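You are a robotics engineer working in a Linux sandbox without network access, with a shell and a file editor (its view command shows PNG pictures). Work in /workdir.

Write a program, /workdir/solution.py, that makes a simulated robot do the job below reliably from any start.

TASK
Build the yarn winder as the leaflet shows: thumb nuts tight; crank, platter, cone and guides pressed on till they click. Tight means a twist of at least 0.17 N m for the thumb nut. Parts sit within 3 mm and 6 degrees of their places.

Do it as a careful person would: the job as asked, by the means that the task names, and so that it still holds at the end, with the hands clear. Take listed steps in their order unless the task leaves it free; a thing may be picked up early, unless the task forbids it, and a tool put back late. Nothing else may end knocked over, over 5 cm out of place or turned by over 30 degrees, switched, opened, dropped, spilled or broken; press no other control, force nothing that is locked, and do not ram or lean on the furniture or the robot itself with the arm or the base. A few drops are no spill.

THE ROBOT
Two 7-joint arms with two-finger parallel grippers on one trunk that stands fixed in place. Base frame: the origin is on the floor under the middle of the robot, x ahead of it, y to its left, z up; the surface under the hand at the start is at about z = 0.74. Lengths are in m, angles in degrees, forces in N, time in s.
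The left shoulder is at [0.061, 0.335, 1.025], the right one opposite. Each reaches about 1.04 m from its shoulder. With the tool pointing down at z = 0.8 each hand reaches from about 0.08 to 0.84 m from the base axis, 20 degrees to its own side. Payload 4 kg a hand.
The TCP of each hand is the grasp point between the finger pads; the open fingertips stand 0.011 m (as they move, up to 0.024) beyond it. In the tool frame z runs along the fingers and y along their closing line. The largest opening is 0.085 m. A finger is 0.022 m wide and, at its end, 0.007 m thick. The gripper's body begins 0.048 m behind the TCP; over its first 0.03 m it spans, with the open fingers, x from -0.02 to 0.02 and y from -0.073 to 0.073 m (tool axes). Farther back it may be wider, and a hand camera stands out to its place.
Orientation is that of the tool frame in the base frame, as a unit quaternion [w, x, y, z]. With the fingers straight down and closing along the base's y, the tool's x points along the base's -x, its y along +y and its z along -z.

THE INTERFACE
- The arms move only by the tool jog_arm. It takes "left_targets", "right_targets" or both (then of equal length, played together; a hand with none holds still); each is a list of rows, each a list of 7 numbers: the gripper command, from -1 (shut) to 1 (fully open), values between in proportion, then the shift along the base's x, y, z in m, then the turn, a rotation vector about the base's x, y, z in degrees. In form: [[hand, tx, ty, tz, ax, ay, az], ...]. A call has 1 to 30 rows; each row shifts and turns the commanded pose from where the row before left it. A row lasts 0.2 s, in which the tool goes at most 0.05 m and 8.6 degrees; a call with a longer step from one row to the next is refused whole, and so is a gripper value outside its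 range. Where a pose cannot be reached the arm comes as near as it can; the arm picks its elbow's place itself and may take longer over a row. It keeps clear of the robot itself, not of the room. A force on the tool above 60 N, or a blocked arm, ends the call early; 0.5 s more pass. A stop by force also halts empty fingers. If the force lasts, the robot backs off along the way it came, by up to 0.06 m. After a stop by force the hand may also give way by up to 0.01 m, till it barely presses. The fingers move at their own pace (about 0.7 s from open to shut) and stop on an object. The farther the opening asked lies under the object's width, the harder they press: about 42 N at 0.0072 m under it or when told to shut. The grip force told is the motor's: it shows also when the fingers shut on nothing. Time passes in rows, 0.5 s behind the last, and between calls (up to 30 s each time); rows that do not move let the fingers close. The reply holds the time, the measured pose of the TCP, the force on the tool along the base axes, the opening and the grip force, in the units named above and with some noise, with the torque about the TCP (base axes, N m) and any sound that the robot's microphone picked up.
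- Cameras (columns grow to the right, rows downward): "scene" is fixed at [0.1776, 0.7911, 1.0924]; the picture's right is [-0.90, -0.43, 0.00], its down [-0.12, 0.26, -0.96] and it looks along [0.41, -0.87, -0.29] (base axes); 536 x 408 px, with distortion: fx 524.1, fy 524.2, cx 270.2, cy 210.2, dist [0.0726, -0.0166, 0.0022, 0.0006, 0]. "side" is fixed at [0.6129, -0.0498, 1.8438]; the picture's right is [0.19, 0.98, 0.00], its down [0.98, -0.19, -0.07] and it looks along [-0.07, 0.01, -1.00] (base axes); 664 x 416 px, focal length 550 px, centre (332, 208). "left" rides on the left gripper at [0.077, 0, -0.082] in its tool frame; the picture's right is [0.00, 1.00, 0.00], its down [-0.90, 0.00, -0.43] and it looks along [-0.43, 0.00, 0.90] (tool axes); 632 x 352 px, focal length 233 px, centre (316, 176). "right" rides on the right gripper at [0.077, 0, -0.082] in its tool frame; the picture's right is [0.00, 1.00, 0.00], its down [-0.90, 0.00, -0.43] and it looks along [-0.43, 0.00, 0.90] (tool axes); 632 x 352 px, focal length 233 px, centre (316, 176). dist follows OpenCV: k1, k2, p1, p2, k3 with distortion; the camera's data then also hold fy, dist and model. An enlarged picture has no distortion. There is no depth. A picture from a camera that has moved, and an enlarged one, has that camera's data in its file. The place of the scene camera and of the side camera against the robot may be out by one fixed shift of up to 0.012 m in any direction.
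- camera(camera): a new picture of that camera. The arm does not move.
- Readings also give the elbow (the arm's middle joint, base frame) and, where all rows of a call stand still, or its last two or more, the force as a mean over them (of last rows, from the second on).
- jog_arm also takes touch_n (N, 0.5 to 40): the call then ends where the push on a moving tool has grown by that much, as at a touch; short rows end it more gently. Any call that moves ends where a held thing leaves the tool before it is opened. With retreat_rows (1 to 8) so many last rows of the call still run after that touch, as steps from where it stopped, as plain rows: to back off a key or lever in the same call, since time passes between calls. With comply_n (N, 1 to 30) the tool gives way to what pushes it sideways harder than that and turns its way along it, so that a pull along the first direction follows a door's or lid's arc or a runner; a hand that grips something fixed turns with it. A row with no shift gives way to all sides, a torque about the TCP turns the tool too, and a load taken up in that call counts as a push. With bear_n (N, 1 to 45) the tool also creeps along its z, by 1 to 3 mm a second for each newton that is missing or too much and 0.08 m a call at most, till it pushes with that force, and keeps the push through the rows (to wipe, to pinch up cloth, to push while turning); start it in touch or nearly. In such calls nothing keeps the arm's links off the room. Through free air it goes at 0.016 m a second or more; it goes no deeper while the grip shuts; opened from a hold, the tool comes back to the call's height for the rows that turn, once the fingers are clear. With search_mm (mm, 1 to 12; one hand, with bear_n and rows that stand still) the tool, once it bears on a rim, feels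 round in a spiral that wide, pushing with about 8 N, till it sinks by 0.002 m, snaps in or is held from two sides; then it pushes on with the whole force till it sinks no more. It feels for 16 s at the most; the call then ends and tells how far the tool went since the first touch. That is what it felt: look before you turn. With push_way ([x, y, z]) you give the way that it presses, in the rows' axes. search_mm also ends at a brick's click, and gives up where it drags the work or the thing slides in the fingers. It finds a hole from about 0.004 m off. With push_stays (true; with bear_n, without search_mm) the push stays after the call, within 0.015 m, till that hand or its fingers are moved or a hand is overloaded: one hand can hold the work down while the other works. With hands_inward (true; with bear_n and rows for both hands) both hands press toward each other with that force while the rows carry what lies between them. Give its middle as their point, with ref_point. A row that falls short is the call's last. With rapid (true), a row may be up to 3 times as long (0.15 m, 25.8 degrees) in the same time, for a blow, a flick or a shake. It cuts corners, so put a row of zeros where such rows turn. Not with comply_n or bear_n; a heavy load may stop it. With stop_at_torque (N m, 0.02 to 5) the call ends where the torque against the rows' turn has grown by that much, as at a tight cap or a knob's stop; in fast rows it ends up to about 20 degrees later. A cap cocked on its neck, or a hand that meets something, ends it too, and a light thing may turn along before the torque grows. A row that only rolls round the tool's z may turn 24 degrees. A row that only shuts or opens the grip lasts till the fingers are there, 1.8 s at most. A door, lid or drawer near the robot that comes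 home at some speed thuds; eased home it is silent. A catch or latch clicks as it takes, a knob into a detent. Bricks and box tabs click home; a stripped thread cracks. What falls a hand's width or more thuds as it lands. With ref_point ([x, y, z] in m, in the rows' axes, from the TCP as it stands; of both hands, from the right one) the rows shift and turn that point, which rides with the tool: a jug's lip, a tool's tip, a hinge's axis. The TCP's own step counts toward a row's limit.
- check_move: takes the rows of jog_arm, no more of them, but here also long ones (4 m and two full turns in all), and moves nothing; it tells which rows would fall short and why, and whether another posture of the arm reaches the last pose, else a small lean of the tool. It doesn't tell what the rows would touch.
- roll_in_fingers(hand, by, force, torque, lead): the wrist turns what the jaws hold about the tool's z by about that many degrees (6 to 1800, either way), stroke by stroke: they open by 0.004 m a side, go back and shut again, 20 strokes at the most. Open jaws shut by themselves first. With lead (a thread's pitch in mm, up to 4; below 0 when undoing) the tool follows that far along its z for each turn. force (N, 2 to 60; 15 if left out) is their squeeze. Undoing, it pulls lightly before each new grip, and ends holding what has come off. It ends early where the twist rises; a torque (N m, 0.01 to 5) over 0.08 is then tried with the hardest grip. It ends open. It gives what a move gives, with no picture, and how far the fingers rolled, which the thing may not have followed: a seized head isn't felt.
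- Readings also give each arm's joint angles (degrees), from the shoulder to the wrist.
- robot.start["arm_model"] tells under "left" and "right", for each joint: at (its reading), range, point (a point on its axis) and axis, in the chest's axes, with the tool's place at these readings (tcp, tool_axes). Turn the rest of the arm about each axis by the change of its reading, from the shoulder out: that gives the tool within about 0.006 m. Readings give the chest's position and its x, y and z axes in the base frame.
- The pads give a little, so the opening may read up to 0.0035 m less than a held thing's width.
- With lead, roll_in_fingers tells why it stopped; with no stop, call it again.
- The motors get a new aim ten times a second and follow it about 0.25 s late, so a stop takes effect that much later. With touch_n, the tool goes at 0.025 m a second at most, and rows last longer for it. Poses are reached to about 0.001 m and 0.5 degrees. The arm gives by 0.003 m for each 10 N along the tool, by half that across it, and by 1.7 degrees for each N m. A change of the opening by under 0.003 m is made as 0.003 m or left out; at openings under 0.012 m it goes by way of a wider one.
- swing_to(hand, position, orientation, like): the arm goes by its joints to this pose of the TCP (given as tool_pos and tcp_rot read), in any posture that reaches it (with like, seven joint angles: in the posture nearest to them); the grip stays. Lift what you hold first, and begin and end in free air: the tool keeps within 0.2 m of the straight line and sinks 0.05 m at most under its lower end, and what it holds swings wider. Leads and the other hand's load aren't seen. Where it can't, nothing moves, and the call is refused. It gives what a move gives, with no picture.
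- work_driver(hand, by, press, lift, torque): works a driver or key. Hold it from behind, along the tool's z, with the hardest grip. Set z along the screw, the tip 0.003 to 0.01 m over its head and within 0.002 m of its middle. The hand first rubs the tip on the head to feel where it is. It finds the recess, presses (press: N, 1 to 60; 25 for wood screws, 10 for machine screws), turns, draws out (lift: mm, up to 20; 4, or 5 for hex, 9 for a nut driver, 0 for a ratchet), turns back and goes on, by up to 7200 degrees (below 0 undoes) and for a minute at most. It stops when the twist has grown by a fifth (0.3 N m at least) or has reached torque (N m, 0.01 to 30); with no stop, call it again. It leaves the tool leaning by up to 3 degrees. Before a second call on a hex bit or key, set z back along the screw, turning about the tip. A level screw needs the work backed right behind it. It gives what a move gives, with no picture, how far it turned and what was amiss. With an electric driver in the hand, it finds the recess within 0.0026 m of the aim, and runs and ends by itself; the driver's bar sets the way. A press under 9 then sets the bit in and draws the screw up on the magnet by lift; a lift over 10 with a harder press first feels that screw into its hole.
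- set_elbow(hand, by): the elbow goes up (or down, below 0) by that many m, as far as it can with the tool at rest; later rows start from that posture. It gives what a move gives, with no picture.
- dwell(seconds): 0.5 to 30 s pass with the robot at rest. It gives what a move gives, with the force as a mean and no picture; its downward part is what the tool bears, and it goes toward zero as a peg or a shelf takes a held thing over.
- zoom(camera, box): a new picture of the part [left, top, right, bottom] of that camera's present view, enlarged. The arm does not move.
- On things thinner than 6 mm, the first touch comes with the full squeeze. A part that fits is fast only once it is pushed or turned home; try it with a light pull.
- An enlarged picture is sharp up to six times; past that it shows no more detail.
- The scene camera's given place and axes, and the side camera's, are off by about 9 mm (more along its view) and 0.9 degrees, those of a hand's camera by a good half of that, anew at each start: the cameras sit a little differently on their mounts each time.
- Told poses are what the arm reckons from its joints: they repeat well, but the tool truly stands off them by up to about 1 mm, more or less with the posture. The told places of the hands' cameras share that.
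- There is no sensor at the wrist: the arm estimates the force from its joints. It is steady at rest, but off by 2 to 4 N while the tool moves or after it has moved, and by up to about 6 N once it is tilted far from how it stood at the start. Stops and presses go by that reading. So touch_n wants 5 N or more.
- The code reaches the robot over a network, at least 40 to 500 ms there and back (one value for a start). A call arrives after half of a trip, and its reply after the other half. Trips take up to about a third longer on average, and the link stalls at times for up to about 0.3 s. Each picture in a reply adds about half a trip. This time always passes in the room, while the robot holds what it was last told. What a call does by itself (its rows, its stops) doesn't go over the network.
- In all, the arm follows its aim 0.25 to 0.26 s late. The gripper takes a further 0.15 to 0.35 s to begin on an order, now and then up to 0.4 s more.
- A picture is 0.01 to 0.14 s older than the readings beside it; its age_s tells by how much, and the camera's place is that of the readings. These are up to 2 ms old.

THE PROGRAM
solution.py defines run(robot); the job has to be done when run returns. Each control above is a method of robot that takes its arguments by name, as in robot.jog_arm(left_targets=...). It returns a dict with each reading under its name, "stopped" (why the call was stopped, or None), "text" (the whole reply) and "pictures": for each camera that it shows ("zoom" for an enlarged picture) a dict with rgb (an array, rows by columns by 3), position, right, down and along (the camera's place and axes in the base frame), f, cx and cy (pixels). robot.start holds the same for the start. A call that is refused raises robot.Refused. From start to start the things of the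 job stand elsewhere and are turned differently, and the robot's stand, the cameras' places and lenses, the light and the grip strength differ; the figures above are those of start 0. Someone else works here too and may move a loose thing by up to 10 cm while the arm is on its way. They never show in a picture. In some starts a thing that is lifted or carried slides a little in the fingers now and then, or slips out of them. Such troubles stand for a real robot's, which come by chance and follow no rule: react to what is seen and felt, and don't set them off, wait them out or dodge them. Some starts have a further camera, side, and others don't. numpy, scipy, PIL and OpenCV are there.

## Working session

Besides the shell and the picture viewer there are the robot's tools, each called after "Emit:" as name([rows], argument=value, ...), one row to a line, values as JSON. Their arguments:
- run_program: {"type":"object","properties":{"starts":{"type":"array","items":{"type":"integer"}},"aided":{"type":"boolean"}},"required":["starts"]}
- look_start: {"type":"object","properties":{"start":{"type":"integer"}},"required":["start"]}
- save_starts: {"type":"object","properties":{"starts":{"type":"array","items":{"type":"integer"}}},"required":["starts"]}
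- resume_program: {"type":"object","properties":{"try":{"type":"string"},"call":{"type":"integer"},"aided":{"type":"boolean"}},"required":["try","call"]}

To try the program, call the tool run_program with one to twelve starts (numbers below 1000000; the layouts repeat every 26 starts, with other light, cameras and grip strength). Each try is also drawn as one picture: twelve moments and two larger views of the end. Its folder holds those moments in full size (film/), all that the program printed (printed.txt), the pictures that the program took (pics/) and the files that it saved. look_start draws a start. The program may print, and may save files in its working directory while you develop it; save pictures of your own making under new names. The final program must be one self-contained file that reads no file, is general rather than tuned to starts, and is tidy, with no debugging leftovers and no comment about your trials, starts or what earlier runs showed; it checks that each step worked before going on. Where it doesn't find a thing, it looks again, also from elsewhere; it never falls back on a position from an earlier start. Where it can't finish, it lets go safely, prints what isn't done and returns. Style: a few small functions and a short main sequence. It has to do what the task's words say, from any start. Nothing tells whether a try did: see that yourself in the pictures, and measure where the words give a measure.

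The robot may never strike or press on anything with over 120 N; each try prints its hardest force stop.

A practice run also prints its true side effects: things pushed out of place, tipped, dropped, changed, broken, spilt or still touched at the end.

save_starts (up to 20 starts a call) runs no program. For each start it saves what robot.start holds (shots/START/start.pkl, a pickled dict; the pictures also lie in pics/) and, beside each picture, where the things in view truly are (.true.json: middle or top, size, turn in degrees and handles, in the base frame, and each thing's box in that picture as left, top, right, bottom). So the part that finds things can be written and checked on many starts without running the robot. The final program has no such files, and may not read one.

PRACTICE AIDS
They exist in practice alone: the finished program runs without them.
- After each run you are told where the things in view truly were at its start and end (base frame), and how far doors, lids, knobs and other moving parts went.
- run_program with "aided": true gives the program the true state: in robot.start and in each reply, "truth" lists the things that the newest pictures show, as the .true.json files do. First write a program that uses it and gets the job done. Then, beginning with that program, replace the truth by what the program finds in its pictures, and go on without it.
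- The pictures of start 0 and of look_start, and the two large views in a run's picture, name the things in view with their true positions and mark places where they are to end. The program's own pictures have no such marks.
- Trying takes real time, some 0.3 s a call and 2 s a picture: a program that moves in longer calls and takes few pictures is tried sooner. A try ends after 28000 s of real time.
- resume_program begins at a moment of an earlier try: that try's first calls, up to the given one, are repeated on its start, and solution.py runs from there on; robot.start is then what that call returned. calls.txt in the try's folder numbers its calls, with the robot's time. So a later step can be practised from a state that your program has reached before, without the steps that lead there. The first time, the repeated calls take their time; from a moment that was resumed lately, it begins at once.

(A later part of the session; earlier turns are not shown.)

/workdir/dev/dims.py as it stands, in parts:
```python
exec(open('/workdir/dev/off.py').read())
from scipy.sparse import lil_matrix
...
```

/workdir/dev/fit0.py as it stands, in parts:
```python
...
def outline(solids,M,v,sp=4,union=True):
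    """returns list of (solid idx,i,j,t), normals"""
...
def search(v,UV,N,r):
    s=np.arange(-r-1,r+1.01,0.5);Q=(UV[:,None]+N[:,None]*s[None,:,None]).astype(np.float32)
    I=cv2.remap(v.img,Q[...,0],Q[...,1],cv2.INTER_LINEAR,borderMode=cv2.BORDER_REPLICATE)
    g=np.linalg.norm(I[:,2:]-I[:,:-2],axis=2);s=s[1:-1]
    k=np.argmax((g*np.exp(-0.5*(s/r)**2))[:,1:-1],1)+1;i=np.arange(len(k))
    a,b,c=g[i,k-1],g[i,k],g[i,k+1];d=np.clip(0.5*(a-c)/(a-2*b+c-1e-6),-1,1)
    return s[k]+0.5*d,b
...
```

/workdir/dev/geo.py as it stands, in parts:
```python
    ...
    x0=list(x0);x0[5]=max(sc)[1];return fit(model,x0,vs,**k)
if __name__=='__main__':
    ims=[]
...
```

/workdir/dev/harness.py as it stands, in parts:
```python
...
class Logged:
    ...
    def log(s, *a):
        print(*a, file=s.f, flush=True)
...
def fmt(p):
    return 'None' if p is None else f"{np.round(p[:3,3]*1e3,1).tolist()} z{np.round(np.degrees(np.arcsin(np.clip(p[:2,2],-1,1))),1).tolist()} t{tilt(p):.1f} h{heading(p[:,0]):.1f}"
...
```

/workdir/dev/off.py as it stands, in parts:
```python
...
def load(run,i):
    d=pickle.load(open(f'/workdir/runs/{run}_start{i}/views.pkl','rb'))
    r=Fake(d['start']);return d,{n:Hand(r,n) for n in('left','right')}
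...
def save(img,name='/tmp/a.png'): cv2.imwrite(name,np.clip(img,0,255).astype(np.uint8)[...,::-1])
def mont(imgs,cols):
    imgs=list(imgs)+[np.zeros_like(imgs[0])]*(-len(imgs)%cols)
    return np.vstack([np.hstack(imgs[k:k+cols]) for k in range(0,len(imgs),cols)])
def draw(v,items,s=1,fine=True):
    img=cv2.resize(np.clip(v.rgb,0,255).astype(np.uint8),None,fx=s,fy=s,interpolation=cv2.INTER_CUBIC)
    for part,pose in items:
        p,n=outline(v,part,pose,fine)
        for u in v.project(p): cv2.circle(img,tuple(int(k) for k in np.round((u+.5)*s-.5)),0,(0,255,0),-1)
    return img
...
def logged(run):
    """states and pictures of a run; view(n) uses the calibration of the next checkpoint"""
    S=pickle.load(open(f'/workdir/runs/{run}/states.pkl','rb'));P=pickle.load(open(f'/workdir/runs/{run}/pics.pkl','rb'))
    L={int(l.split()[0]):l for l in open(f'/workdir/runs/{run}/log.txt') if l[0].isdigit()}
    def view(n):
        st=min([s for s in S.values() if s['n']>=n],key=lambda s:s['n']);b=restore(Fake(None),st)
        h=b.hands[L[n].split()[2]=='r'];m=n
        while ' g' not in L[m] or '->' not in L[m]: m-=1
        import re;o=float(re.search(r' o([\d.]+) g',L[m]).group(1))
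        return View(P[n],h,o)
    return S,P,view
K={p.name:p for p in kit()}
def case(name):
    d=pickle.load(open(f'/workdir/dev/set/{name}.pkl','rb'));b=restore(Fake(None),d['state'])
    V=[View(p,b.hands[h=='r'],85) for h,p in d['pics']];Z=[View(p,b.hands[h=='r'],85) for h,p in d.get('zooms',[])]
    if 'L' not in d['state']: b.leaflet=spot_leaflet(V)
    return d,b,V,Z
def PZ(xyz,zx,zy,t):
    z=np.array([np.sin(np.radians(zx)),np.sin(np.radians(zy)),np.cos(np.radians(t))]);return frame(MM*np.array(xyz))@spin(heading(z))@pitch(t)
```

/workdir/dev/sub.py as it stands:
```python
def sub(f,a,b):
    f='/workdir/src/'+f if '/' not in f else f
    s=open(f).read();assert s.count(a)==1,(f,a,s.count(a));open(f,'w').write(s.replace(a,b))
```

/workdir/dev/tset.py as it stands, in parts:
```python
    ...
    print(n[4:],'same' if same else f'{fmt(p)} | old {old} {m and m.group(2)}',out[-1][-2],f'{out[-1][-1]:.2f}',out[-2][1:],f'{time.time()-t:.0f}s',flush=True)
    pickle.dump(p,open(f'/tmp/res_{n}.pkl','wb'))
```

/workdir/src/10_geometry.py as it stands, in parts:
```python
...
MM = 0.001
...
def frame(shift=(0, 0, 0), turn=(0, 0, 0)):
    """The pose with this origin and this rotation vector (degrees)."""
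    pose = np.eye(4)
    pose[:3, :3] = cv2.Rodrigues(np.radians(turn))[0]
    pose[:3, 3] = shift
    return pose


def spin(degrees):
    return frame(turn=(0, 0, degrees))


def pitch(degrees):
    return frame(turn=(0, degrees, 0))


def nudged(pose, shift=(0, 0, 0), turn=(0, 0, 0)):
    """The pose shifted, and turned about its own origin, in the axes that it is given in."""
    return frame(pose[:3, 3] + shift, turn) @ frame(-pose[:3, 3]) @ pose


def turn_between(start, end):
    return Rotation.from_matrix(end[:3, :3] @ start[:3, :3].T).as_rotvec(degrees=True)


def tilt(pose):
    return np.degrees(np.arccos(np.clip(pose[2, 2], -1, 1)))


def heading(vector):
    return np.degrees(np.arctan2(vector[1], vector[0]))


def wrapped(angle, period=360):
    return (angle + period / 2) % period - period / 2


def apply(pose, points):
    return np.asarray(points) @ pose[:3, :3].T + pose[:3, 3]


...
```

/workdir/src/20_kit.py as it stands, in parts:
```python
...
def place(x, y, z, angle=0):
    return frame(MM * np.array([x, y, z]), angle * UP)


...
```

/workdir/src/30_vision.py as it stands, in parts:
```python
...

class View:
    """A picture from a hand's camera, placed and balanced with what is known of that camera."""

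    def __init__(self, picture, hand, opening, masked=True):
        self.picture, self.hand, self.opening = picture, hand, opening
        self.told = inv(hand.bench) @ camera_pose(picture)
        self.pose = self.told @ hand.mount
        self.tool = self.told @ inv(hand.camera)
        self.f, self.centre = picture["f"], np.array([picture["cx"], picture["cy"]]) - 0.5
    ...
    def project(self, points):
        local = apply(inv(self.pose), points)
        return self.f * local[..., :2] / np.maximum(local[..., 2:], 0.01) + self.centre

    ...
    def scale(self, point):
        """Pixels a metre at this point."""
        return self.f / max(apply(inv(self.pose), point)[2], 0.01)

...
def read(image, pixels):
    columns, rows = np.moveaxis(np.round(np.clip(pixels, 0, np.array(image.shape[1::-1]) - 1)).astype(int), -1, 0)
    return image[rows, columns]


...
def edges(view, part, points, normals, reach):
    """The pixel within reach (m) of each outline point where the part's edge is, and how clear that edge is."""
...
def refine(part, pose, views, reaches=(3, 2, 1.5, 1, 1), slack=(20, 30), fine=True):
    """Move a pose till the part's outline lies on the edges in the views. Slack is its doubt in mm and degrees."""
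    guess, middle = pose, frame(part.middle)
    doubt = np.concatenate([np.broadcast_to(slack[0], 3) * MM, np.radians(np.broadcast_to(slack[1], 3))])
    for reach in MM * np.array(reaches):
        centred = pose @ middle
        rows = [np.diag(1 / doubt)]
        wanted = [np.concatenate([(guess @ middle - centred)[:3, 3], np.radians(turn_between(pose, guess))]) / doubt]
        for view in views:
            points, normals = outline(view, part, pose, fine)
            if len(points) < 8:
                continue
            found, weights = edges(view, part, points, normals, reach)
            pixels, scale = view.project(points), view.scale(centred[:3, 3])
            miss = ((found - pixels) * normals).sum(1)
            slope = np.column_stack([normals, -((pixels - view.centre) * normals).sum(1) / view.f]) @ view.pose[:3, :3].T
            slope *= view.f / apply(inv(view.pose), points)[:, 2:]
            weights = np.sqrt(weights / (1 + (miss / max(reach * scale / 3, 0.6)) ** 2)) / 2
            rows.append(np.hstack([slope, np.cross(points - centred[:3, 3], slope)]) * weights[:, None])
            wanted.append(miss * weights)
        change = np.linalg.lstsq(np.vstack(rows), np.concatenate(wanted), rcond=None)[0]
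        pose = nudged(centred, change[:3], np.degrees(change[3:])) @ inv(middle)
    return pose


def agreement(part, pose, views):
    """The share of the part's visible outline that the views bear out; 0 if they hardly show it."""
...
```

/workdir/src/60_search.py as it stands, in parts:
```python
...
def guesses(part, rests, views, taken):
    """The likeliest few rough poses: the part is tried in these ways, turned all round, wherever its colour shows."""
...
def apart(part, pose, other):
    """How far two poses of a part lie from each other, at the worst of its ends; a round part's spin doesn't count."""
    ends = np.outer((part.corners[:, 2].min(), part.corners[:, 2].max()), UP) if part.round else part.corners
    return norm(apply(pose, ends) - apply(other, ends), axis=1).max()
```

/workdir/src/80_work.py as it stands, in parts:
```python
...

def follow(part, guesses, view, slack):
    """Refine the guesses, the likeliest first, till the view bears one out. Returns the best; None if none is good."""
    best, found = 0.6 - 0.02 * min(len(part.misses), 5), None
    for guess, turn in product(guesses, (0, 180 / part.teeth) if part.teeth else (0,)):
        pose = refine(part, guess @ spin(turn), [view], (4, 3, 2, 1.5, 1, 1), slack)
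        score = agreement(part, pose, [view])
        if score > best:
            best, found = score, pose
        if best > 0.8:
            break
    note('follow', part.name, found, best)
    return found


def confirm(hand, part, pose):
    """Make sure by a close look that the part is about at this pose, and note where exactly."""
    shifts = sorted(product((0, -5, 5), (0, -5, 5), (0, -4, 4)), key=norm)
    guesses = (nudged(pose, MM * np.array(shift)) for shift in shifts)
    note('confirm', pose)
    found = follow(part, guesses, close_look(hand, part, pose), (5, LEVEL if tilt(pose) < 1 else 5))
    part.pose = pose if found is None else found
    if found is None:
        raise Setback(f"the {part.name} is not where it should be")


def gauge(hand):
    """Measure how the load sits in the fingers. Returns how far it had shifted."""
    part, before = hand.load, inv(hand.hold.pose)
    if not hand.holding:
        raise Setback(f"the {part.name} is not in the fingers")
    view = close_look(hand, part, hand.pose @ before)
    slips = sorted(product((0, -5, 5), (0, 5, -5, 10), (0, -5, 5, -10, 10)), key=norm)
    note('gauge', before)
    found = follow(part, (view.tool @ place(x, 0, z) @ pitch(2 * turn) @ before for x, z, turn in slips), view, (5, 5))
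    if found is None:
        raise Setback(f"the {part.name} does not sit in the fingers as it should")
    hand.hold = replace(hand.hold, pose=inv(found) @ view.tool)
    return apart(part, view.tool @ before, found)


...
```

Emit:
run_program(starts=[3,6,9,13,22,25])

```text
start 3: the program ran to its end; ended at 3012 s after 1186 calls; force stops 0; side effects: none; picture: runs/023_start3/film.png
truly, at the start (base frame, m): large gear middle [0.476, -0.159, 0.775], turned -151.0 degrees; idler gear middle [0.755, 0.371, 0.76], turned -121.0 degrees; small gear middle [0.486, 0.038, 0.775], turned -171.0 degrees; gear plate middle [0.723, 0.052, 0.765], turned -90.0 degrees; thumb nut middle [0.639, 0.372, 0.757], turned 59.0 degrees; yarn guide middle [0.683, 0.435, 0.803], turned -90.0 degrees; thumb nut middle [0.62, -0.307, 0.757], turned 25.0 degrees; yarn guide middle [0.683, -0.315, 0.803], turned -90.0 degrees; crank middle [0.545, -0.311, 0.761], turned 126.0 degrees; platter middle [0.46, 0.207, 0.759], turned -9.0 degrees; winding cone middle [0.688, -0.123, 0.768], turned -173.0 degrees; pink tray middle [0.558, -0.495, 0.751], turned 0.0 degrees; winder base middle [0.588, 0.06, 0.779], turned -90.0 degrees; yarn winder board middle [0.623, 0.06, 0.753], turned -90.0 degrees; yarn winder leaflet middle [0.872, 0.087, 0.873], turned -90.0 degrees
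truly, at the end (base frame, m): large gear middle [0.588, 0.0, 0.793], turned -42.0 degrees; idler gear middle [0.588, 0.057, 0.778], turned -146.0 degrees; small gear middle [0.589, 0.097, 0.793], turned -150.0 degrees; gear plate middle [0.589, 0.041, 0.792], turned -90.0 degrees; thumb nut middle [0.589, 0.138, 0.802], turned -41.0 degrees; yarn guide middle [0.625, 0.182, 0.807], turned -126.0 degrees; thumb nut middle [0.588, -0.054, 0.802], turned 24.0 degrees; yarn guide middle [0.626, -0.22, 0.756], turned 45.0 degrees; crank middle [0.587, -0.022, 0.831], turned -93.0 degrees; platter middle [0.589, 0.097, 0.825], turned -16.0 degrees; winding cone middle [0.589, 0.097, 0.871], turned -1.0 degrees; pincushion middle [0.328, -0.7, 0.757], turned -90.0 degrees; pink tray middle [0.558, -0.495, 0.751], turned 0.0 degrees
Setback: dropped idler gear.
Setback: dropped small gear.
Setback: dropped large gear.
Setback: the crank is not where it should be.
Setback: dropped winding cone.
Setback: the winding cone can be neither taken nor pushed.
Setback: dropped far yarn guide.
Setback: dropped near yarn guide.
Setback: the right arm was stopped: out of reach.
Setback: the near yarn guide cannot be put down as it is .
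Setback: the near yarn guide cannot be put down as it is .
Setback: the near yarn guide cannot be put down as it is .
Setback: the near yarn guide cannot be put down as it is .
Setback: the near yarn guide cannot be put down as it is .
Setback: the near yarn guide cannot be put down as it is .
Setback: the near yarn guide cannot be put down as it is .
Setback: the near yarn guide does not go on.
NOT DONE near yarn guide there were too many setbacks

start 6: the program ran to its end; ended at 2751 s after 1157 calls; force stops 0; side effects: none; picture: runs/023_start6/film.png
truly, at the start (base frame, m): large gear middle [0.462, -0.207, 0.773], turned -167.0 degrees; idler gear middle [0.772, 0.339, 0.76], turned 28.0 degrees; small gear middle [0.514, 0.228, 0.775], turned 70.0 degrees; gear plate middle [0.723, 0.002, 0.765], turned -90.0 degrees; thumb nut middle [0.616, 0.451, 0.749], turned -112.0 degrees; yarn guide middle [0.683, 0.385, 0.803], turned -90.0 degrees; thumb nut middle [0.619, -0.282, 0.757], turned -78.0 degrees; yarn guide middle [0.683, -0.365, 0.803], turned -90.0 degrees; crank middle [0.524, -0.37, 0.761], turned -71.0 degrees; platter middle [0.52, 0.393, 0.769], turned -75.0 degrees; winding cone middle [0.695, -0.176, 0.768], turned 75.0 degrees; winder base middle [0.588, 0.01, 0.779], turned -90.0 degrees; yarn winder board middle [0.623, 0.01, 0.753], turned -90.0 degrees; pink tray middle [0.558, -0.545, 0.751], turned 0.0 degrees
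truly, at the end (base frame, m): large gear middle [0.589, -0.049, 0.793], turned -163.0 degrees; idler gear middle [0.589, 0.009, 0.778], turned 12.0 degrees; small gear middle [0.589, 0.048, 0.793], turned 150.0 degrees; gear plate middle [0.59, -0.007, 0.792], turned -90.0 degrees; thumb nut middle [0.589, 0.089, 0.802], turned -107.0 degrees; yarn guide middle [0.625, 0.132, 0.807], turned -124.0 degrees; thumb nut middle [0.589, -0.103, 0.802], turned -143.0 degrees; yarn guide middle [0.553, 0.133, 0.807], turned -62.0 degrees; crank middle [0.589, -0.071, 0.831], turned -89.0 degrees; platter middle [0.589, 0.048, 0.825], turned -117.0 degrees; winding cone middle [0.589, 0.048, 0.871], turned -14.0 degrees; pink tray middle [0.558, -0.545, 0.751], turned 0.0 degrees; pincushion middle [0.328, -0.75, 0.757], turned -90.0 degrees
Setback: dropped idler gear.
Setback: dropped small gear.
Setback: dropped large gear.
Setback: the left thumb nut needs another hold.
Setback: the left thumb nut needs another hold.
Setback: dropped winding cone.
Setback: dropped far yarn guide.
Setback: dropped near yarn guide.
Setback: the near yarn guide cannot be put down as it is .
Setback: the near yarn guide cannot be put down as it is .
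Setback: the near yarn guide cannot be put down as it is .
Setback: the near yarn guide does not go on.
Setback: the near yarn guide does not go on.
Setback: the near yarn guide is not where it should be.
ALL DONE

start 9: the program ran to its end; ended at 2644 s after 1053 calls; force stops 0; side effects: none; picture: runs/023_start9/film.png
truly, at the start (base frame, m): large gear middle [0.542, -0.281, 0.775], turned 97.0 degrees; idler gear middle [0.658, 0.452, 0.76], turned -132.0 degrees; small gear middle [0.544, 0.421, 0.775], turned 146.0 degrees; gear plate middle [0.773, 0.102, 0.765], turned -90.0 degrees; thumb nut middle [0.717, 0.579, 0.747], turned -148.0 degrees; yarn guide middle [0.733, 0.485, 0.803], turned -90.0 degrees; thumb nut middle [0.694, -0.305, 0.757], turned 156.0 degrees; yarn guide middle [0.733, -0.265, 0.803], turned -90.0 degrees; crank middle [0.532, 0.103, 0.761], turned 141.0 degrees; platter middle [0.542, 0.495, 0.769], turned 1.0 degrees; winding cone middle [0.776, -0.064, 0.768], turned 71.0 degrees; winder base middle [0.638, 0.11, 0.779], turned -90.0 degrees; yarn winder board middle [0.673, 0.11, 0.753], turned -90.0 degrees; pink tray middle [0.608, -0.445, 0.751], turned 0.0 degrees
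truly, at the end (base frame, m): large gear middle [0.638, 0.05, 0.793], turned -167.0 degrees; idler gear middle [0.639, 0.107, 0.778], turned -167.0 degrees; small gear middle [0.639, 0.147, 0.793], turned 120.0 degrees; gear plate middle [0.639, 0.092, 0.792], turned -90.0 degrees; thumb nut middle [0.639, 0.188, 0.802], turned 106.0 degrees; yarn guide middle [0.675, 0.232, 0.807], turned 146.0 degrees; thumb nut middle [0.638, -0.004, 0.802], turned -117.0 degrees; yarn guide middle [0.603, 0.232, 0.807], turned 94.0 degrees; crank middle [0.638, 0.029, 0.831], turned -91.0 degrees; platter middle [0.639, 0.147, 0.825], turned -33.0 degrees; winding cone middle [0.639, 0.147, 0.871], turned 13.0 degrees; pincushion middle [0.378, -0.65, 0.757], turned -90.0 degrees; pink tray middle [0.608, -0.445, 0.751], turned 0.0 degrees
Setback: dropped idler gear.
Setback: dropped small gear.
Setback: dropped large gear.
Setback: dropped winding cone.
Setback: dropped far yarn guide.
Setback: the far yarn guide does not go on.
Setback: dropped near yarn guide.
Setback: the near yarn guide does not go on.
Setback: the near yarn guide is not where it should be.
ALL DONE

start 13: the program ran to its end; ended at 2185 s after 784 calls; force stops 0; side effects: none; picture: runs/023_start13/film.png
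truly, at the start (base frame, m): large gear middle [0.529, -0.467, 0.775], turned -180.0 degrees; idler gear middle [0.743, 0.321, 0.76], turned 168.0 degrees; small gear middle [0.57, 0.351, 0.775], turned 163.0 degrees; gear plate middle [0.723, -0.048, 0.765], turned -90.0 degrees; thumb nut middle [0.593, 0.27, 0.757], turned -4.0 degrees; yarn guide middle [0.683, 0.335, 0.803], turned -90.0 degrees; thumb nut middle [0.739, -0.33, 0.757], turned -36.0 degrees; yarn guide middle [0.683, -0.415, 0.803], turned -90.0 degrees; crank middle [0.522, -0.375, 0.761], turned 108.0 degrees; platter middle [0.536, 0.169, 0.769], turned -122.0 degrees; winding cone middle [0.656, -0.24, 0.768], turned -32.0 degrees; winder base middle [0.588, -0.04, 0.779], turned -90.0 degrees; yarn winder board middle [0.623, -0.04, 0.753], turned -90.0 degrees; yarn winder leaflet middle [0.874, -0.042, 0.873], turned -89.0 degrees; pink tray middle [0.558, -0.595, 0.751], turned 0.0 degrees
truly, at the end (base frame, m): large gear middle [0.589, -0.1, 0.793], turned 43.0 degrees; idler gear middle [0.589, -0.043, 0.778], turned 142.0 degrees; small gear middle [0.589, -0.003, 0.793], turned 61.0 degrees; gear plate middle [0.59, -0.059, 0.792], turned -90.0 degrees; thumb nut middle [0.589, 0.038, 0.802], turned -58.0 degrees; yarn guide middle [0.625, 0.082, 0.807], turned -43.0 degrees; thumb nut middle [0.589, -0.154, 0.802], turned -47.0 degrees; yarn guide middle [0.553, 0.082, 0.807], turned 108.0 degrees; crank middle [0.587, -0.122, 0.831], turned -94.0 degrees; platter middle [0.589, -0.003, 0.825], turned -137.0 degrees; winding cone middle [0.589, -0.003, 0.871], turned -37.0 degrees; pink tray middle [0.558, -0.595, 0.751], turned 0.0 degrees; pincushion middle [0.328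, -0.8, 0.757], turned -90.0 degrees
Setback: dropped idler gear.
Setback: dropped small gear.
Setback: dropped large gear.
Setback: dropped winding cone.
Setback: dropped far yarn guide.
Setback: the far yarn guide is not on its seat.
Setback: dropped near yarn guide.
ALL DONE

start 22: the program ran to its end; ended at 3339 s after 1321 calls; force stops 0; side effects: none; picture: runs/023_start22/film.png
truly, at the start (base frame, m): large gear middle [0.511, -0.295, 0.773], turned -116.0 degrees; idler gear middle [0.819, 0.435, 0.76], turned -6.0 degrees; small gear middle [0.526, 0.26, 0.775], turned -120.0 degrees; gear plate middle [0.773, 0.002, 0.765], turned -90.0 degrees; thumb nut middle [0.693, 0.232, 0.757], turned -84.0 degrees; yarn guide middle [0.733, 0.385, 0.803], turned -90.0 degrees; thumb nut middle [0.647, -0.406, 0.757], turned 178.0 degrees; yarn guide middle [0.733, -0.365, 0.803], turned -90.0 degrees; crank middle [0.614, -0.237, 0.761], turned -180.0 degrees; platter middle [0.597, 0.365, 0.769], turned -33.0 degrees; winding cone middle [0.774, -0.18, 0.768], turned 155.0 degrees; winder base middle [0.638, 0.01, 0.779], turned -90.0 degrees; yarn winder board middle [0.673, 0.01, 0.753], turned -90.0 degrees; pink tray middle [0.608, -0.545, 0.751], turned 0.0 degrees
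truly, at the end (base frame, m): large gear middle [0.638, -0.049, 0.793], turned -76.0 degrees; idler gear middle [0.639, 0.008, 0.778], turned -17.0 degrees; small gear middle [0.638, 0.048, 0.793], turned -173.0 degrees; gear plate middle [0.639, -0.007, 0.792], turned -90.0 degrees; thumb nut middle [0.639, 0.089, 0.802], turned -133.0 degrees; yarn guide middle [0.675, 0.133, 0.807], turned 77.0 degrees; thumb nut middle [0.638, -0.103, 0.802], turned 145.0 degrees; yarn guide middle [0.603, 0.133, 0.807], turned 61.0 degrees; crank middle [0.638, -0.071, 0.831], turned -90.0 degrees; platter middle [0.638, 0.048, 0.825], turned -70.0 degrees; winding cone middle [0.638, 0.048, 0.871], turned 149.0 degrees; pincushion middle [0.378, -0.75, 0.757], turned -90.0 degrees; pink tray middle [0.608, -0.545, 0.751], turned 0.0 degrees
Setback: dropped idler gear.
Setback: dropped small gear.
Setback: dropped large gear.
Setback: the crank is not where it should be.
Setback: dropped winding cone.
Setback: dropped far yarn guide.
Setback: the left arm  in row 7 (left hand): the held thi.
Setback: the far yarn guide does not go on.
Setback: dropped near yarn guide.
Setback: the near yarn guide cannot be put down as it is .
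Setback: the near yarn guide does not go on.
Setback: the near yarn guide cannot be put down as it is .
Setback: the near yarn guide cannot be put down as it is .
Setback: the near yarn guide cannot be put down as it is .
Setback: the near yarn guide cannot be put down as it is .
ALL DONE

start 25: the program ran to its end; ended at 2644 s after 1020 calls; force stops 0; side effects: none; picture: runs/023_start25/film.png
truly, at the start (base frame, m): large gear middle [0.478, -0.143, 0.775], turned -17.0 degrees; idler gear middle [0.754, 0.443, 0.76], turned 78.0 degrees; small gear middle [0.487, 0.452, 0.775], turned 102.0 degrees; gear plate middle [0.723, 0.102, 0.765], turned -90.0 degrees; thumb nut middle [0.609, 0.336, 0.757], turned 37.0 degrees; yarn guide middle [0.683, 0.485, 0.803], turned -90.0 degrees; thumb nut middle [0.722, -0.181, 0.757], turned 46.0 degrees; yarn guide middle [0.683, -0.265, 0.803], turned -90.0 degrees; crank middle [0.495, -0.031, 0.761], turned 98.0 degrees; platter middle [0.572, 0.47, 0.769], turned -172.0 degrees; winding cone middle [0.668, -0.088, 0.768], turned 52.0 degrees; winder base middle [0.588, 0.11, 0.779], turned -90.0 degrees; yarn winder board middle [0.623, 0.11, 0.753], turned -90.0 degrees; pink tray middle [0.558, -0.445, 0.751], turned 0.0 degrees
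truly, at the end (base frame, m): large gear middle [0.589, 0.049, 0.793], turned -61.0 degrees; idler gear middle [0.588, 0.107, 0.778], turned 43.0 degrees; small gear middle [0.589, 0.146, 0.793], turned 83.0 degrees; gear plate middle [0.589, 0.091, 0.792], turned -90.0 degrees; thumb nut middle [0.588, 0.187, 0.802], turned 20.0 degrees; yarn guide middle [0.553, 0.351, 0.756], turned 31.0 degrees; thumb nut middle [0.589, -0.005, 0.802], turned 43.0 degrees; yarn guide middle [0.683, -0.265, 0.803], turned -90.0 degrees; crank middle [0.588, 0.028, 0.831], turned -91.0 degrees; platter middle [0.589, 0.146, 0.825], turned 154.0 degrees; winding cone middle [0.589, 0.146, 0.871], turned 135.0 degrees; pincushion middle [0.328, -0.65, 0.757], turned -90.0 degrees; pink tray middle [0.558, -0.445, 0.751], turned 0.0 degrees
Setback: the left arm  (left hand): the held thing left t.
Setback: the left arm  (left hand): the held thing left t.
Setback: dropped small gear.
Setback: dropped large gear.
Setback: the platter is not where it should be.
Setback: dropped winding cone.
Setback: dropped far yarn guide.
Setback: the far yarn guide cannot be put down as it is h.
Setback: the left arm  in row 6 (left hand): the held thi.
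Setback: the far yarn guide cannot be put down as it is h.
Setback: the left arm  in row 5 (left hand): the held thi.
Setback: the far yarn guide cannot be put down as it is h.
Setback: the far yarn guide cannot be put down as it is h.
Setback: the far yarn guide cannot be put down as it is h.
Setback: the far yarn guide cannot be put down as it is h.
Setback: the left arm  in row 5 (left hand): the held thi.
NOT DONE far yarn guide there were too many setbacks
```

```bash
cd /workdir; for s in 25 3; do echo == $s; awk '/DROPPED (far|near)/{f=1} f&&/# (plan|SETBACK|gauge|short)/{print} f&&/# follow/&&g{print} {if(/# gauge/)g=1; if(/# follow/)g=0}' runs/023_start$s/log.txt | sed 's/yarn guide//; s/^ *# //' | head -34 | cut -c1-130; done
```

```text
== 25
SETBACK dropped far 
plan far  direct left 16 [-0.0, -21.6, 100.1] z[0.0, 80.0] t100.0 h-90.0 3.23
gauge [94.6, -1.0, 39.2] z[-79.8, 0.1] t100.2 h-90.2
follow far  [10.5, 301.1, 33.8] z[-64.6, 24.8] t84.9 h65.6 0.92
gauge [94.4, -1.0, 40.4] z[-79.4, 0.6] t100.6 h-90.6
follow far  [34.4, 129.7, 8.3] z[4.1, -14.0] t14.6 h-164.7 0.83
SETBACK the far  cannot be put down as it is held
short -1.09
plan far  direct left 16 [-0.0, -19.6, 99.7] z[0.0, 80.0] t100.0 h-90.0 1.6
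SETBACK the left arm was stopped: stopped in row 6 (left hand): the held thing left the tool; the commanded pose is now the measur
plan far  direct left 16 [-0.0, -19.6, 99.7] z[0.0, 80.0] t100.0 h-90.0 1.6
gauge [94.4, -0.7, 36.8] z[-79.8, 0.1] t100.2 h-90.1
follow far  [25.6, 197.5, 35.8] z[-30.5, 59.1] t86.0 h30.5 0.93
gauge [94.3, -0.3, 34.9] z[-81.4, 0.1] t98.6 h-90.0
follow far  [38.3, 114.4, 7.4] z[-0.3, 2.2] t2.2 h-165.1 0.79
gauge [92.1, -0.2, 44.1] z[-79.2, 0.5] t100.8 h-90.5
follow far  [33.0, 131.8, 10.3] z[4.1, -14.4] t15.0 h-164.8 0.76
SETBACK the far  cannot be put down as it is held
short -2.86
plan far  direct left 16 [-0.0, -19.6, 99.7] z[0.0, 80.0] t100.0 h-90.0 1.6
SETBACK the left arm was stopped: stopped in row 5 (left hand): the held thing left the tool; the commanded pose is now the measur
plan far  direct left 16 [-0.0, -19.6, 99.7] z[0.0, 80.0] t100.0 h-90.0 1.6
gauge [95.3, -0.2, 37.2] z[-80.0, -0.0] t100.0 h-90.0
follow far  [28.7, 190.4, 32.7] z[-28.6, 60.8] t84.3 h29.4 0.91
gauge [96.4, 0.5, 34.5] z[-80.6, -0.2] t99.4 h-89.8
follow far  [33.8, 128.5, 7.8] z[4.3, -12.6] t13.3 h-164.8 0.78
SETBACK the far  cannot be put down as it is held
short -1.91
plan far  direct left 16 [-0.0, -19.6, 99.7] z[0.0, 80.0] t100.0 h-90.0 1.6
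gauge [95.4, 0.5, 37.4] z[-79.8, -0.1] t100.2 h-90.0
follow far  [22.0, 189.7, 34.2] z[-32.1, 57.5] t85.1 h32.6 0.91
gauge [96.3, 0.5, 33.6] z[-81.4, -0.4] t98.5 h-89.7
follow far  [33.0, 130.3, 4.8] z[3.7, -11.0] t11.7 h-165.0 0.8
SETBACK the far  cannot be put down as it is held
== 3
SETBACK dropped far 
plan far  direct left 16 [-0.0, -18.7, 103.1] z[0.0, 70.0] t110.0 h-90.0 1.4
gauge [90.3, -0.4, 53.4] z[-69.9, 0.1] t110.1 h-90.1
follow far  [51.3, 195.0, 32.6] z[-44.3, -40.6] t72.6 h133.7 0.93
gauge [90.5, -0.1, 56.1] z[-66.3, 0.1] t113.7 h-90.4
follow far  [36.1, 123.0, 6.9] z[-0.3, -0.9] t0.9 h179.6 0.83
short 11.36
short 11.56
short 11.66
short 11.56
short 11.76
short 11.56
short 11.46
short 11.66
short 11.86
short 11.46
short 11.56
short 11.76
short 11.86
short 11.56
short 11.66
short -0.24
plan near  direct right 16 [0.0, 1.9, 107.0] z[-0.0, -10.0] t170.0 h-90.0 0.04
gauge [-17.3, 0.3, 106.1] z[9.9, -0.1] t170.1 h-90.1
follow near  [95.9, -375.8, 33.0] z[-0.4, -0.9] t1.0 h102.1 0.96
SETBACK dropped near 
plan near  direct right 16 [-0.0, -13.7, 110.4] z[0.0, 20.0] t160.0 h-90.0 1.61
SETBACK the right arm was stopped: out of reach
plan near  direct right 16 [-0.0, -19.9, 96.2] z[0.0, 90.0] t90.0 h90.0 1.8
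gauge [96.3, 0.8, 20.2] z[-89.8, 0.1] t90.2 h-90.1
follow near  [-133.4, 31.3, 22.1] z[-53.2, 36.3] t84.5 h53.4 0.9
gauge [96.2, -0.2, 23.0] z[-88.1, 0.1] t91.9 h-90.1
follow near  [-48.2, 125.3, 12.2] z[15.5, -3.8] t16.0 h-105.0 0.75
SETBACK the near  cannot be put down as it is held
```

```bash
cd /workdir; cat > /tmp/g.py <<'E'
exec(open('/workdir/dev/off.py').read())
import re
def parse(l):
    m=re.search(r'\[(.*?)\] z\[(.*?)\] t([\d.]+) h([-\d.]+)',l);xyz=eval(m.group(1));zx,zy=eval(m.group(2));t=float(m.group(3));h=float(m.group(4))
    p=PZ(xyz,zx,zy,t);k=min(np.arange(0,360,0.5),key=lambda a:abs(wrapped(heading((p@spin(a))[:,0])-h)));return p@spin(k)
def gauges(run,after):
    L=open(f'/workdir/runs/{run}/log.txt').read().split('\n');k0=[k for k,l in enumerate(L) if after in l][0]
    return [(int(L[k-1].split()[0]),parse(L[k]),None if 'None' in L[k+1] else parse(L[k+1]),L[k+1].split()[-1]) for k in range(k0,len(L)) if '# gauge' in L[k]]
if __name__=='__main__':
  ims=[]
  for run,after,idx in (('023_start25','DROPPED far',(0,1,3,4)),('023_start3','DROPPED far',(1,4))):
    S,P,view=logged(run);G=gauges(run,after)
    for i in idx:
        n,before,found,sc=G[i];v=view(n);img=draw(v,[(K['far yarn guide'],found)]);cv2.putText(img,f'{run[4:]}:{n} {sc} t{tilt(found):.0f}',(4,14),0,0.5,(255,255,0));ims.append(img)
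  save(mont(ims,2))
E
python3 /tmp/g.py
```

```text
(no output)
```

View /tmp/a.png

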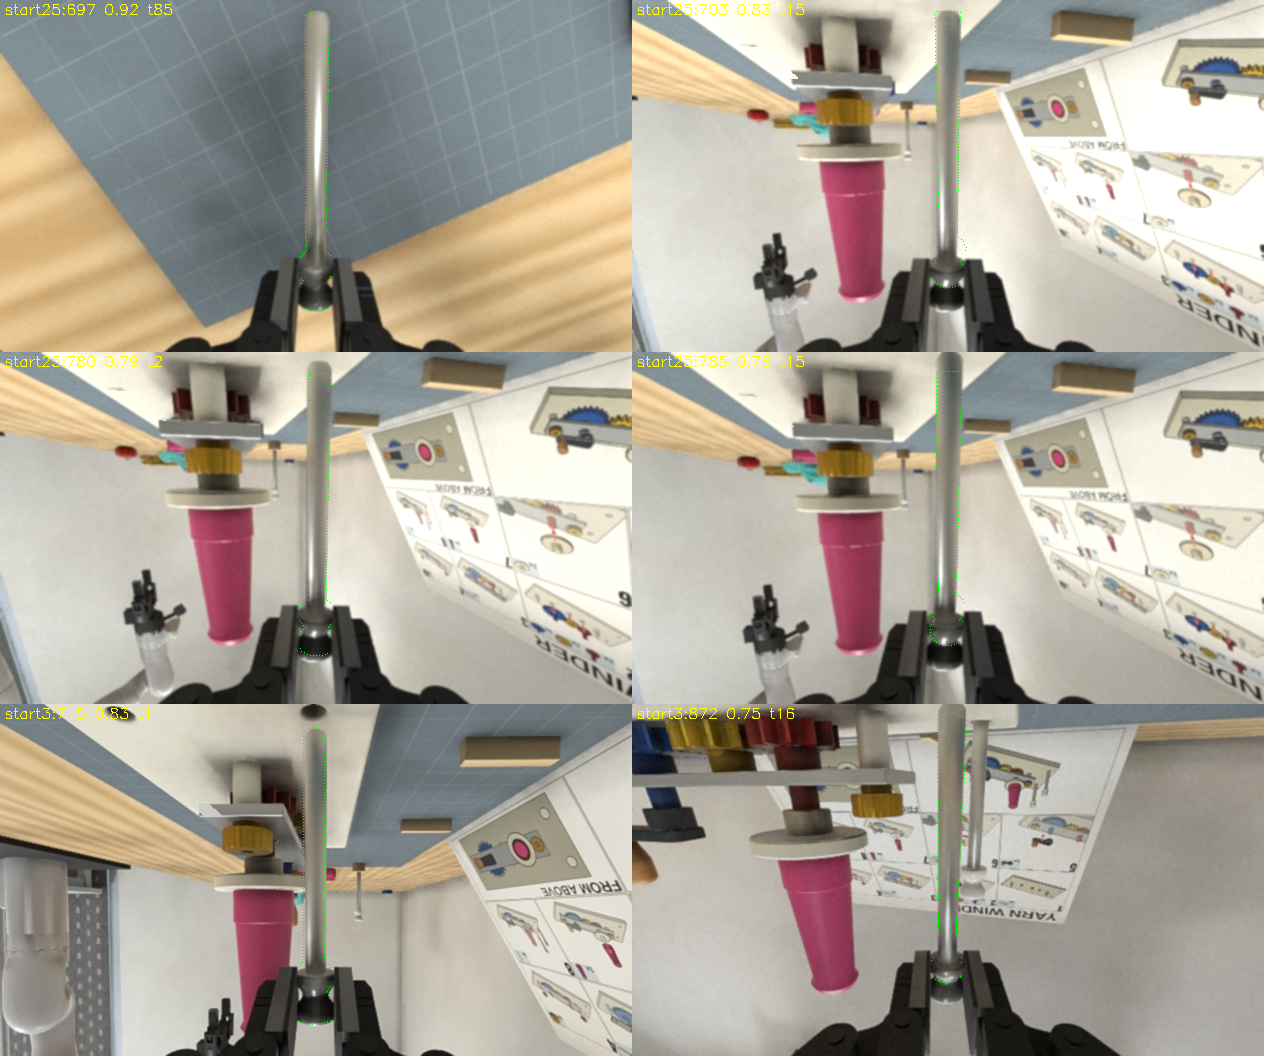

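```bash
cd /workdir; cat > /tmp/g2.py <<'E'
__name__='x'
exec(open('/tmp/g.py').read())
for run in sorted(glob.glob('/workdir/runs/02[03]_*')):
    L=open(run+'/log.txt').read().split('\n')
    idx=[k for k,l in enumerate(L) if re.search('# plan .* guide',l)]
    for k in idx:
        hold=parse(L[k])
        if tilt(hold)>150: continue
        e=min([j for j in range(k+1,len(L)) if 'SETBACK' in L[j] or 'checkpoint' in L[j] or '# plan' in L[j]])
        seg=L[k:e];g=[parse(l) for l in seg if '# gauge' in l];sh=[float(l.split()[-1]) for l in seg if '# short' in l]
        fo=[l for l in seg if '# follow' in l]
        if not sh: continue
        j=[i for i,l in enumerate(seg) if '# short' in l][-1]
        tool=np.array(eval(re.search(r'-> (\[.*?\])',seg[j-1]).group(1)))
        j0=[i for i,l in enumerate(seg) if '# short' in l][0]
        tool0=np.array(eval(re.search(r'-> (\[.*?\])',seg[j0-1]).group(1)))
        u=-(tool0-(36 if 'far' in L[k] else -36,122,0))[:2]
        hh=float(re.search(r' h([-\d.]+) F',seg[j0-1]).group(1));tt=float(re.search(r'\] t([-\d.]+) h',seg[j0-1]).group(1))
        cl=np.array([np.cos(np.radians(hh)),np.sin(np.radians(hh))]);fw=np.array([-cl[1],cl[0]]);fw*=np.sign(fw@u)
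        print(os.path.basename(run)[4:],L[k].split()[7],f'hold t{tilt(hold):.0f} conf t{tilt(parse(fo[0])):.1f} z{parse(fo[0])[2,3]*1e3:.1f}','tip',[np.round(p[[0,2],3]*1e3,1).tolist() for p in g],'last t%.1f'%tilt(parse(fo[len(g)])),f'tool t{tt:.0f} n={len(sh)} S={sh[-1]:.1f}','off fw,cl',np.round([(tool-tool0)[:2]@fw,(tool-tool0)[:2]@cl],1),np.round(parse(fo[len(g)])[:2,3]*1e3,1))
E
python3 /tmp/g2.py
```

```text
start14 16 hold t100 conf t85.3 z-15.1 tip [[90.5, 36.2], [90.0, 33.0]] last t98.0 tool t82 n=3 S=2.4 off fw,cl [-0.2  1.6] [91.   0.1]
start23 16 hold t100 conf t85.2 z-16.1 tip [[94.8, 37.6], [95.5, 37.6], [95.1, 32.6]] last t95.3 tool t85 n=1 S=1.2 off fw,cl [0. 0.] [95.1  0.1]
start25 16 hold t90 conf t86.7 z-13.6 tip [[-95.9, 19.7], [-95.6, 18.4]] last t89.7 tool t90 n=16 S=0.5 off fw,cl [3.2 0.6] [-96.   0.]
start25 8 hold t90 conf t85.8 z1.6 tip [[-57.1, 22.3], [-57.1, 21.3]] last t89.8 tool t90 n=1 S=0.9 off fw,cl [0. 0.] [-56.8  -0.1]
start7 16 hold t100 conf t83.8 z-17.3 tip [[95.4, 37.1], [95.8, 34.9]] last t95.1 tool t85 n=6 S=1.2 off fw,cl [ 1.9 -0.2] [95.6  0.6]
start13 16 hold t100 conf t85.4 z-15.3 tip [[94.7, 36.6], [95.2, 41.2], [94.9, 34.5], [94.9, 33.2]] last t0.8 tool t85 n=3 S=1.3 off fw,cl [-0.9  0.3] [ 36.3 124.6]
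start13 8 hold t110 conf t119.8 z39.3 tip [[52.6, 42.2], [59.0, 30.8]] last t0.3 tool t74 n=1 S=1.0 off fw,cl [0. 0.] [-35.9 121.9]
start22 8 hold t80 conf t86.6 z-13.9 tip [[-61.6, 12.6]] last t86.4 tool t12 n=1 S=0.1 off fw,cl [0. 0.] [113.4 206.3]
start22 16 hold t100 conf t84.4 z-17.2 tip [[94.6, 36.7], [96.6, 38.3]] last t2.6 tool t82 n=19 S=11.9 off fw,cl [2.4 2.6] [ 35.  126.1]
start22 8 hold t120 conf t78.3 z-13.9 tip [[53.2, 49.6], [53.8, 50.7]] last t1.7 tool t60 n=7 S=0.3 off fw,cl [1.7 0.9] [ 35.4 124. ]
start22 16 hold t100 conf t85.5 z-15.4 tip [[94.9, 36.4], [94.0, 37.7]] last t2.9 tool t82 n=19 S=12.0 off fw,cl [ 1.7 -1.1] [-38.9 123. ]
start22 16 hold t100 conf t85.2 z-16.3 tip [[94.6, 35.9], [94.4, 35.1], [94.6, 40.4]] last t1.0 tool t78 n=1 S=1.6 off fw,cl [0. 0.] [-34.7 121.9]
start3 16 hold t110 conf t76.1 z-14.1 tip [[90.3, 53.4], [90.5, 56.1]] last t0.9 tool t67 n=16 S=-0.2 off fw,cl [ 3.2 -0.1] [ 36.1 123. ]
start3 16 hold t100 conf t86.0 z-15.0 tip [[93.8, 36.7], [95.8, 37.7]] last t1.3 tool t80 n=19 S=11.0 off fw,cl [ 1.8 -0.3] [-37.5 122.3]
start6 16 hold t90 conf t87.0 z-14.5 tip [[-96.1, 19.5], [-96.1, 18.5]] last t1.0 tool t90 n=1 S=2.0 off fw,cl [0. 0.] [ 35.5 123.8]
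start6 16 hold t100 conf t84.5 z-17.8 tip [[95.6, 37.1], [95.4, 40.6], [95.2, 34.9]] last t1.4 tool t83 n=19 S=10.8 off fw,cl [ 2.5 -1.3] [-37.8 122.9]
start6 16 hold t90 conf t87.0 z-15.0 tip [[-96.3, 20.2], [-97.0, 19.1], [-99.4, 20.3]] last t0.7 tool t93 n=1 S=6.8 off fw,cl [0. 0.] [-34.8 123. ]
start6 8 hold t80 conf t85.3 z0.9 tip [[53.3, 13.1]] last t95.7 tool t22 n=1 S=0.0 off fw,cl [0. 0.] [-18.7 169.6]
start6 16 hold t100 conf t86.0 z-13.6 tip [[95.4, 36.0], [92.6, 39.4], [92.4, 33.9]] last t0.5 tool t87 n=1 S=6.0 off fw,cl [0. 0.] [-38.6 120.3]
start9 16 hold t100 conf t85.8 z-14.6 tip [[94.5, 36.5], [95.0, 39.1]] last t1.3 tool t80 n=19 S=11.8 off fw,cl [2.  1.2] [ 35.1 124.9]
start9 8 hold t120 conf t77.2 z-15.1 tip [[53.6, 49.3], [54.1, 54.0], [55.2, 48.7]] last t0.9 tool t62 n=2 S=0.0 off fw,cl [1.5 0.9] [ 35.5 124.2]
start9 8 hold t110 conf t85.2 z-15.1 tip [[54.1, 44.9], [53.1, 48.9], [54.8, 42.4]] last t0.3 tool t72 n=19 S=10.6 off fw,cl [ 0.6 -2.1] [-35.4 122. ]
start9 16 hold t90 conf t86.9 z-14.7 tip [[-96.1, 19.7], [-97.6, 19.1], [-100.8, 20.7]] last t0.3 tool t94 n=1 S=5.5 off fw,cl [0. 0.] [-35.3 123.2]
start9 16 hold t140 conf t104.6 z7.5 tip [[54.3, 93.8], [55.1, 92.8]] last t0.7 tool t44 n=1 S=-2.5 off fw,cl [0. 0.] [-37.5 120.5]
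```

```bash
cd /workdir; awk '/# plan/{g=($0~/guide/ && $0~/t1[67][0-9]\.0|t180/)} g&&/# short/{printf "%s ",$3}' runs/0{18,20,23}_*/log.txt; echo; cat > /tmp/g3.py <<'E'
exec(open('/workdir/dev/off.py').read())
for n in ('019_start20_far-yarn-guide1','020_start14_far-yarn-guide1','020_start25_far-yarn-guide1','020_start7_far-yarn-guide1'):
    d,b,V,Z=case(n);part=b.parts[d['part']];part.pose=pickle.load(open(f'/tmp/res_{n}.pkl','rb'));p=search(b,part,Z,0.5)
    for v in Z:
        pts,nr=outline(v,part,p);f,w=edges(v,part,pts,nr,1.0*MM);z=apply(inv(p),pts)[:,2]/MM
        m=((f-v.project(pts))*nr).sum(1)/v.scale(p[:3,3])/MM;k=(z>3)&(z<83)&(w>0.3)
        print(n[4:11],fmt(p),'shaft',np.round(np.mean(m[k]),2),'mm at',round(v.scale(p[:3,3])*MM,1),'px/mm')
E
python3 /tmp/g3.py
```

```text
10.74 -0.16 13.06 12.96 12.46 1.16 0.03 0.44 -1.64 0.61 13.94 14.14 13.84 2.34 11.12 11.22 11.02 -0.58 -3.6 10.69 10.49 10.49 10.49 9.69 -1.21 10.51 9.81 10.41 10.51 10.31 10.31 10.11 10.11 10.01 10.11 10.31 10.31 10.21 10.21 10.21 10.21 10.21 10.41 10.11 -1.79 
start20 [95.2, -375.8, -18.4] z[0.0, 0.0] t0.0 h34.8 shaft 0.17 mm at 1.7 px/mm
start20 [95.2, -375.8, -18.4] z[0.0, 0.0] t0.0 h34.8 shaft 0.18 mm at 1.7 px/mm
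start14 [78.4, 176.8, -12.6] z[8.4, -81.4] t88.1 h-171.0 shaft -0.34 mm at 1.9 px/mm
start14 [78.4, 176.8, -12.6] z[8.4, -81.4] t88.1 h-171.0 shaft -0.19 mm at 2.2 px/mm
start25 [76.5, 308.7, -12.6] z[55.7, 34.1] t86.9 h117.7 shaft -0.3 mm at 2.0 px/mm
start25 [76.5, 308.7, -12.6] z[55.7, 34.1] t86.9 h117.7 shaft -0.22 mm at 1.9 px/mm
start7_ [48.6, 293.4, -12.2] z[-73.6, 16.1] t87.4 h-124.4 shaft -0.16 mm at 2.1 px/mm
start7_ [48.6, 293.4, -12.2] z[-73.6, 16.1] t87.4 h-124.4 shaft -0.1 mm at 2.0 px/mm
```

```bash
cd /workdir; python3 - <<'E'
exec(open('/workdir/dev/sub.py').read())
sub('30_vision.py','''    """Move a pose till the part's outline lies on the edges in the views. Slack is its doubt in mm and degrees."""
    guess, middle = pose, frame(part.middle)
    doubt = np.concatenate([np.broadcast_to(slack[0], 3) * MM, np.radians(np.broadcast_to(slack[1], 3))])
''','''    """Move a pose till the part's outline lies on the edges in the views. Slack is its doubt in mm and degrees."""
    guess, middle = pose, frame(part.middle)
    doubt = np.concatenate([np.broadcast_to(slack[0], 3) * MM, np.radians(np.broadcast_to(slack[1], 3)), [SWELL]])
''')
sub('30_vision.py','''np.radians(turn_between(pose, guess))]) / doubt]''','''np.radians(turn_between(pose, guess)), [0]]) / doubt]''')
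sub('30_vision.py','''            rows.append(np.hstack([slope, np.cross(points - centred[:3, 3], slope)]) * weights[:, None])''',
'''            rows.append(np.column_stack([slope, np.cross(points - centred[:3, 3], slope), norm(slope, axis=1)]) * weights[:, None])''')
sub('30_vision.py','np.degrees(change[3:])','np.degrees(change[3:6])')
sub('30_vision.py','''class View:''','''SWELL = 0.25 * MM  # by about this much the light makes a part look stouter or slimmer than it is


class View:''')
s=open('/workdir/src/80_work.py').read()
a=s.index('def follow');b=s.index('def confirm')
s=s[:a]+'''def follow(part, guesses, view, slack):
    """Refine the guesses till the view bears one out. Returns the best, favouring those near the first; None if none is good."""
    best, found = 0, None
    for guess, turn in product(guesses, (0, 180 / part.teeth) if part.teeth else (0,)):
        pose = refine(part, guess @ spin(turn), [view], (4, 3, 2, 1.5, 1, 1), slack)
        score = agreement(part, pose, [view])
        merit = score - min(apart(part, guesses[0], pose) / 0.08, 0.15)
        if score > 0.6 - 0.02 * min(len(part.misses), 5) and merit > best:
            best, found = merit, pose
        if best > 0.75:
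            break
    note('follow', part.name, found, best)
    return found


'''+s[b:]
s=s.replace('guesses = (nudged(pose, MM * np.array(shift)) for shift in shifts)','guesses = [nudged(pose, MM * np.array(shift)) for shift in shifts]')
s=s.replace('(view.tool @ place(x, 0, z) @ pitch(2 * turn) @ before for x, z, turn in slips)','[view.tool @ place(x, 0, z) @ pitch(2 * turn) @ before for x, z, turn in slips]')
open('/workdir/src/80_work.py','w').write(s)
E
cat > /tmp/g4.py <<'E'
__name__='x'
exec(open('/tmp/g.py').read())
def note(*a): pass
rows={}
for run in sorted(glob.glob('/workdir/runs/023_*')):
    L=open(run+'/log.txt').read().split('\n');S,P,view=logged(os.path.basename(run))
    for k in [k for k,l in enumerate(L) if '# plan' in l and 'direct' in l and re.search(sys.argv[1],l)]:
        part=K[re.search('plan (.*) direct',L[k]).group(1)];hold=parse(L[k])
        e=min([j for j in range(k+1,len(L)) if 'SETBACK' in L[j] or 'checkpoint' in L[j] or '# plan' in L[j]])
        sh=[j for j in range(k,e) if '# short' in L[j]];gs=[j for j in range(k,e) if '# gauge' in L[j]]
        if not sh or float(L[sh[-1]].split()[-1])>(3.5 if 'guide' in part.name else part.play) or len(gs)<2: continue
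        tool=np.array(eval(re.search(r'-> (\[.*?\])',L[sh[-1]-1]).group(1)))*MM
        true=(part.seat[:3,3]-tool)[:2];out=[]
        for sw in (1e-6,0.25*MM,0.6*MM):
            SWELL=sw;before=parse(L[gs[0]])
            for j in gs:
                v=view(int(L[j-1].split()[0]));slips=sorted(product((0,-5,5),(0,5,-5,10),(0,-5,5,-10,10)),key=norm)
                f=follow(part,[v.tool@place(x,0,z)@pitch(2*t)@before for x,z,t in slips[:12]],v,(5,5))
                if f is not None: before=inv(v.tool)@f
            f=v.tool@before;est=(f-v.tool)[:2,3];a=(f-v.pose)[:2,3];a/=norm(a)
            out.append([(est-true)@a/MM,(est-true)@[-a[1],a[0]]/MM,tilt(f)])
        rows.setdefault(part.name[-5:],[]).append(out)
        if 'guide' in part.name: print(run[-7:],L[k].split()[7],f't{tilt(hold):.0f} n={len(sh)}',np.round(out,1).tolist(),flush=True)
for n,r in rows.items(): print(n,len(r),'rms',np.round(np.sqrt(np.mean(np.square(r),0)),2).tolist())
E
export OMP_NUM_THREADS=1; python3 /tmp/g4.py 'gear|nut|crank|platter|cone' > /tmp/o1.txt 2>&1 & python3 /tmp/g4.py guide; wait; cat /tmp/o1.txt
```

```text
start13 16 t100 n=3 [[-2.6, 0.5, 1.2], [-1.4, 0.5, 2.0], [-1.4, 0.5, 1.9]]
start13 8 t110 n=1 [[-0.6, 0.1, 0.3], [7.0, 0.1, 4.6], [10.1, 0.2, 6.4]]
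start22 8 t120 n=7 [[-0.1, 1.3, 1.6], [1.9, 1.3, 0.2], [2.2, 1.3, 0.3]]
start22 16 t100 n=1 [[2.1, 0.0, 1.0], [2.1, 0.0, 0.9], [2.2, 0.0, 1.0]]
_start3 16 t110 n=16 [[1.6, 0.3, 0.6], [1.7, 0.4, 0.6], [1.5, 0.4, 0.9]]
_start6 16 t90 n=1 [[2.7, 0.9, 0.3], [2.8, 0.9, 0.2], [1.4, 0.9, 1.8]]
_start9 8 t120 n=2 [[0.2, 1.0, 0.9], [-5.2, 1.0, 0.3], [-6.3, 1.0, 0.6]]
_start9 16 t140 n=1 [[0.8, -0.9, 0.5], [0.7, -0.9, 0.9], [0.7, -0.9, 0.9]]
guide 8 rms [[1.67, 0.76, 0.91], [3.49, 0.76, 1.85], [4.45, 0.76, 2.51]]
 gear 14 rms [[0.5, 0.66, 0.45], [0.52, 0.66, 0.43], [0.53, 0.66, 0.43]]
plate 1 rms [[2.32, 0.22, 0.29], [2.52, 0.12, 0.2], [1.93, 0.12, 0.29]]
 cone 1 rms [[0.96, 0.41, 0.6], [0.93, 0.42, 0.58], [0.7, 0.43, 0.9]]
```

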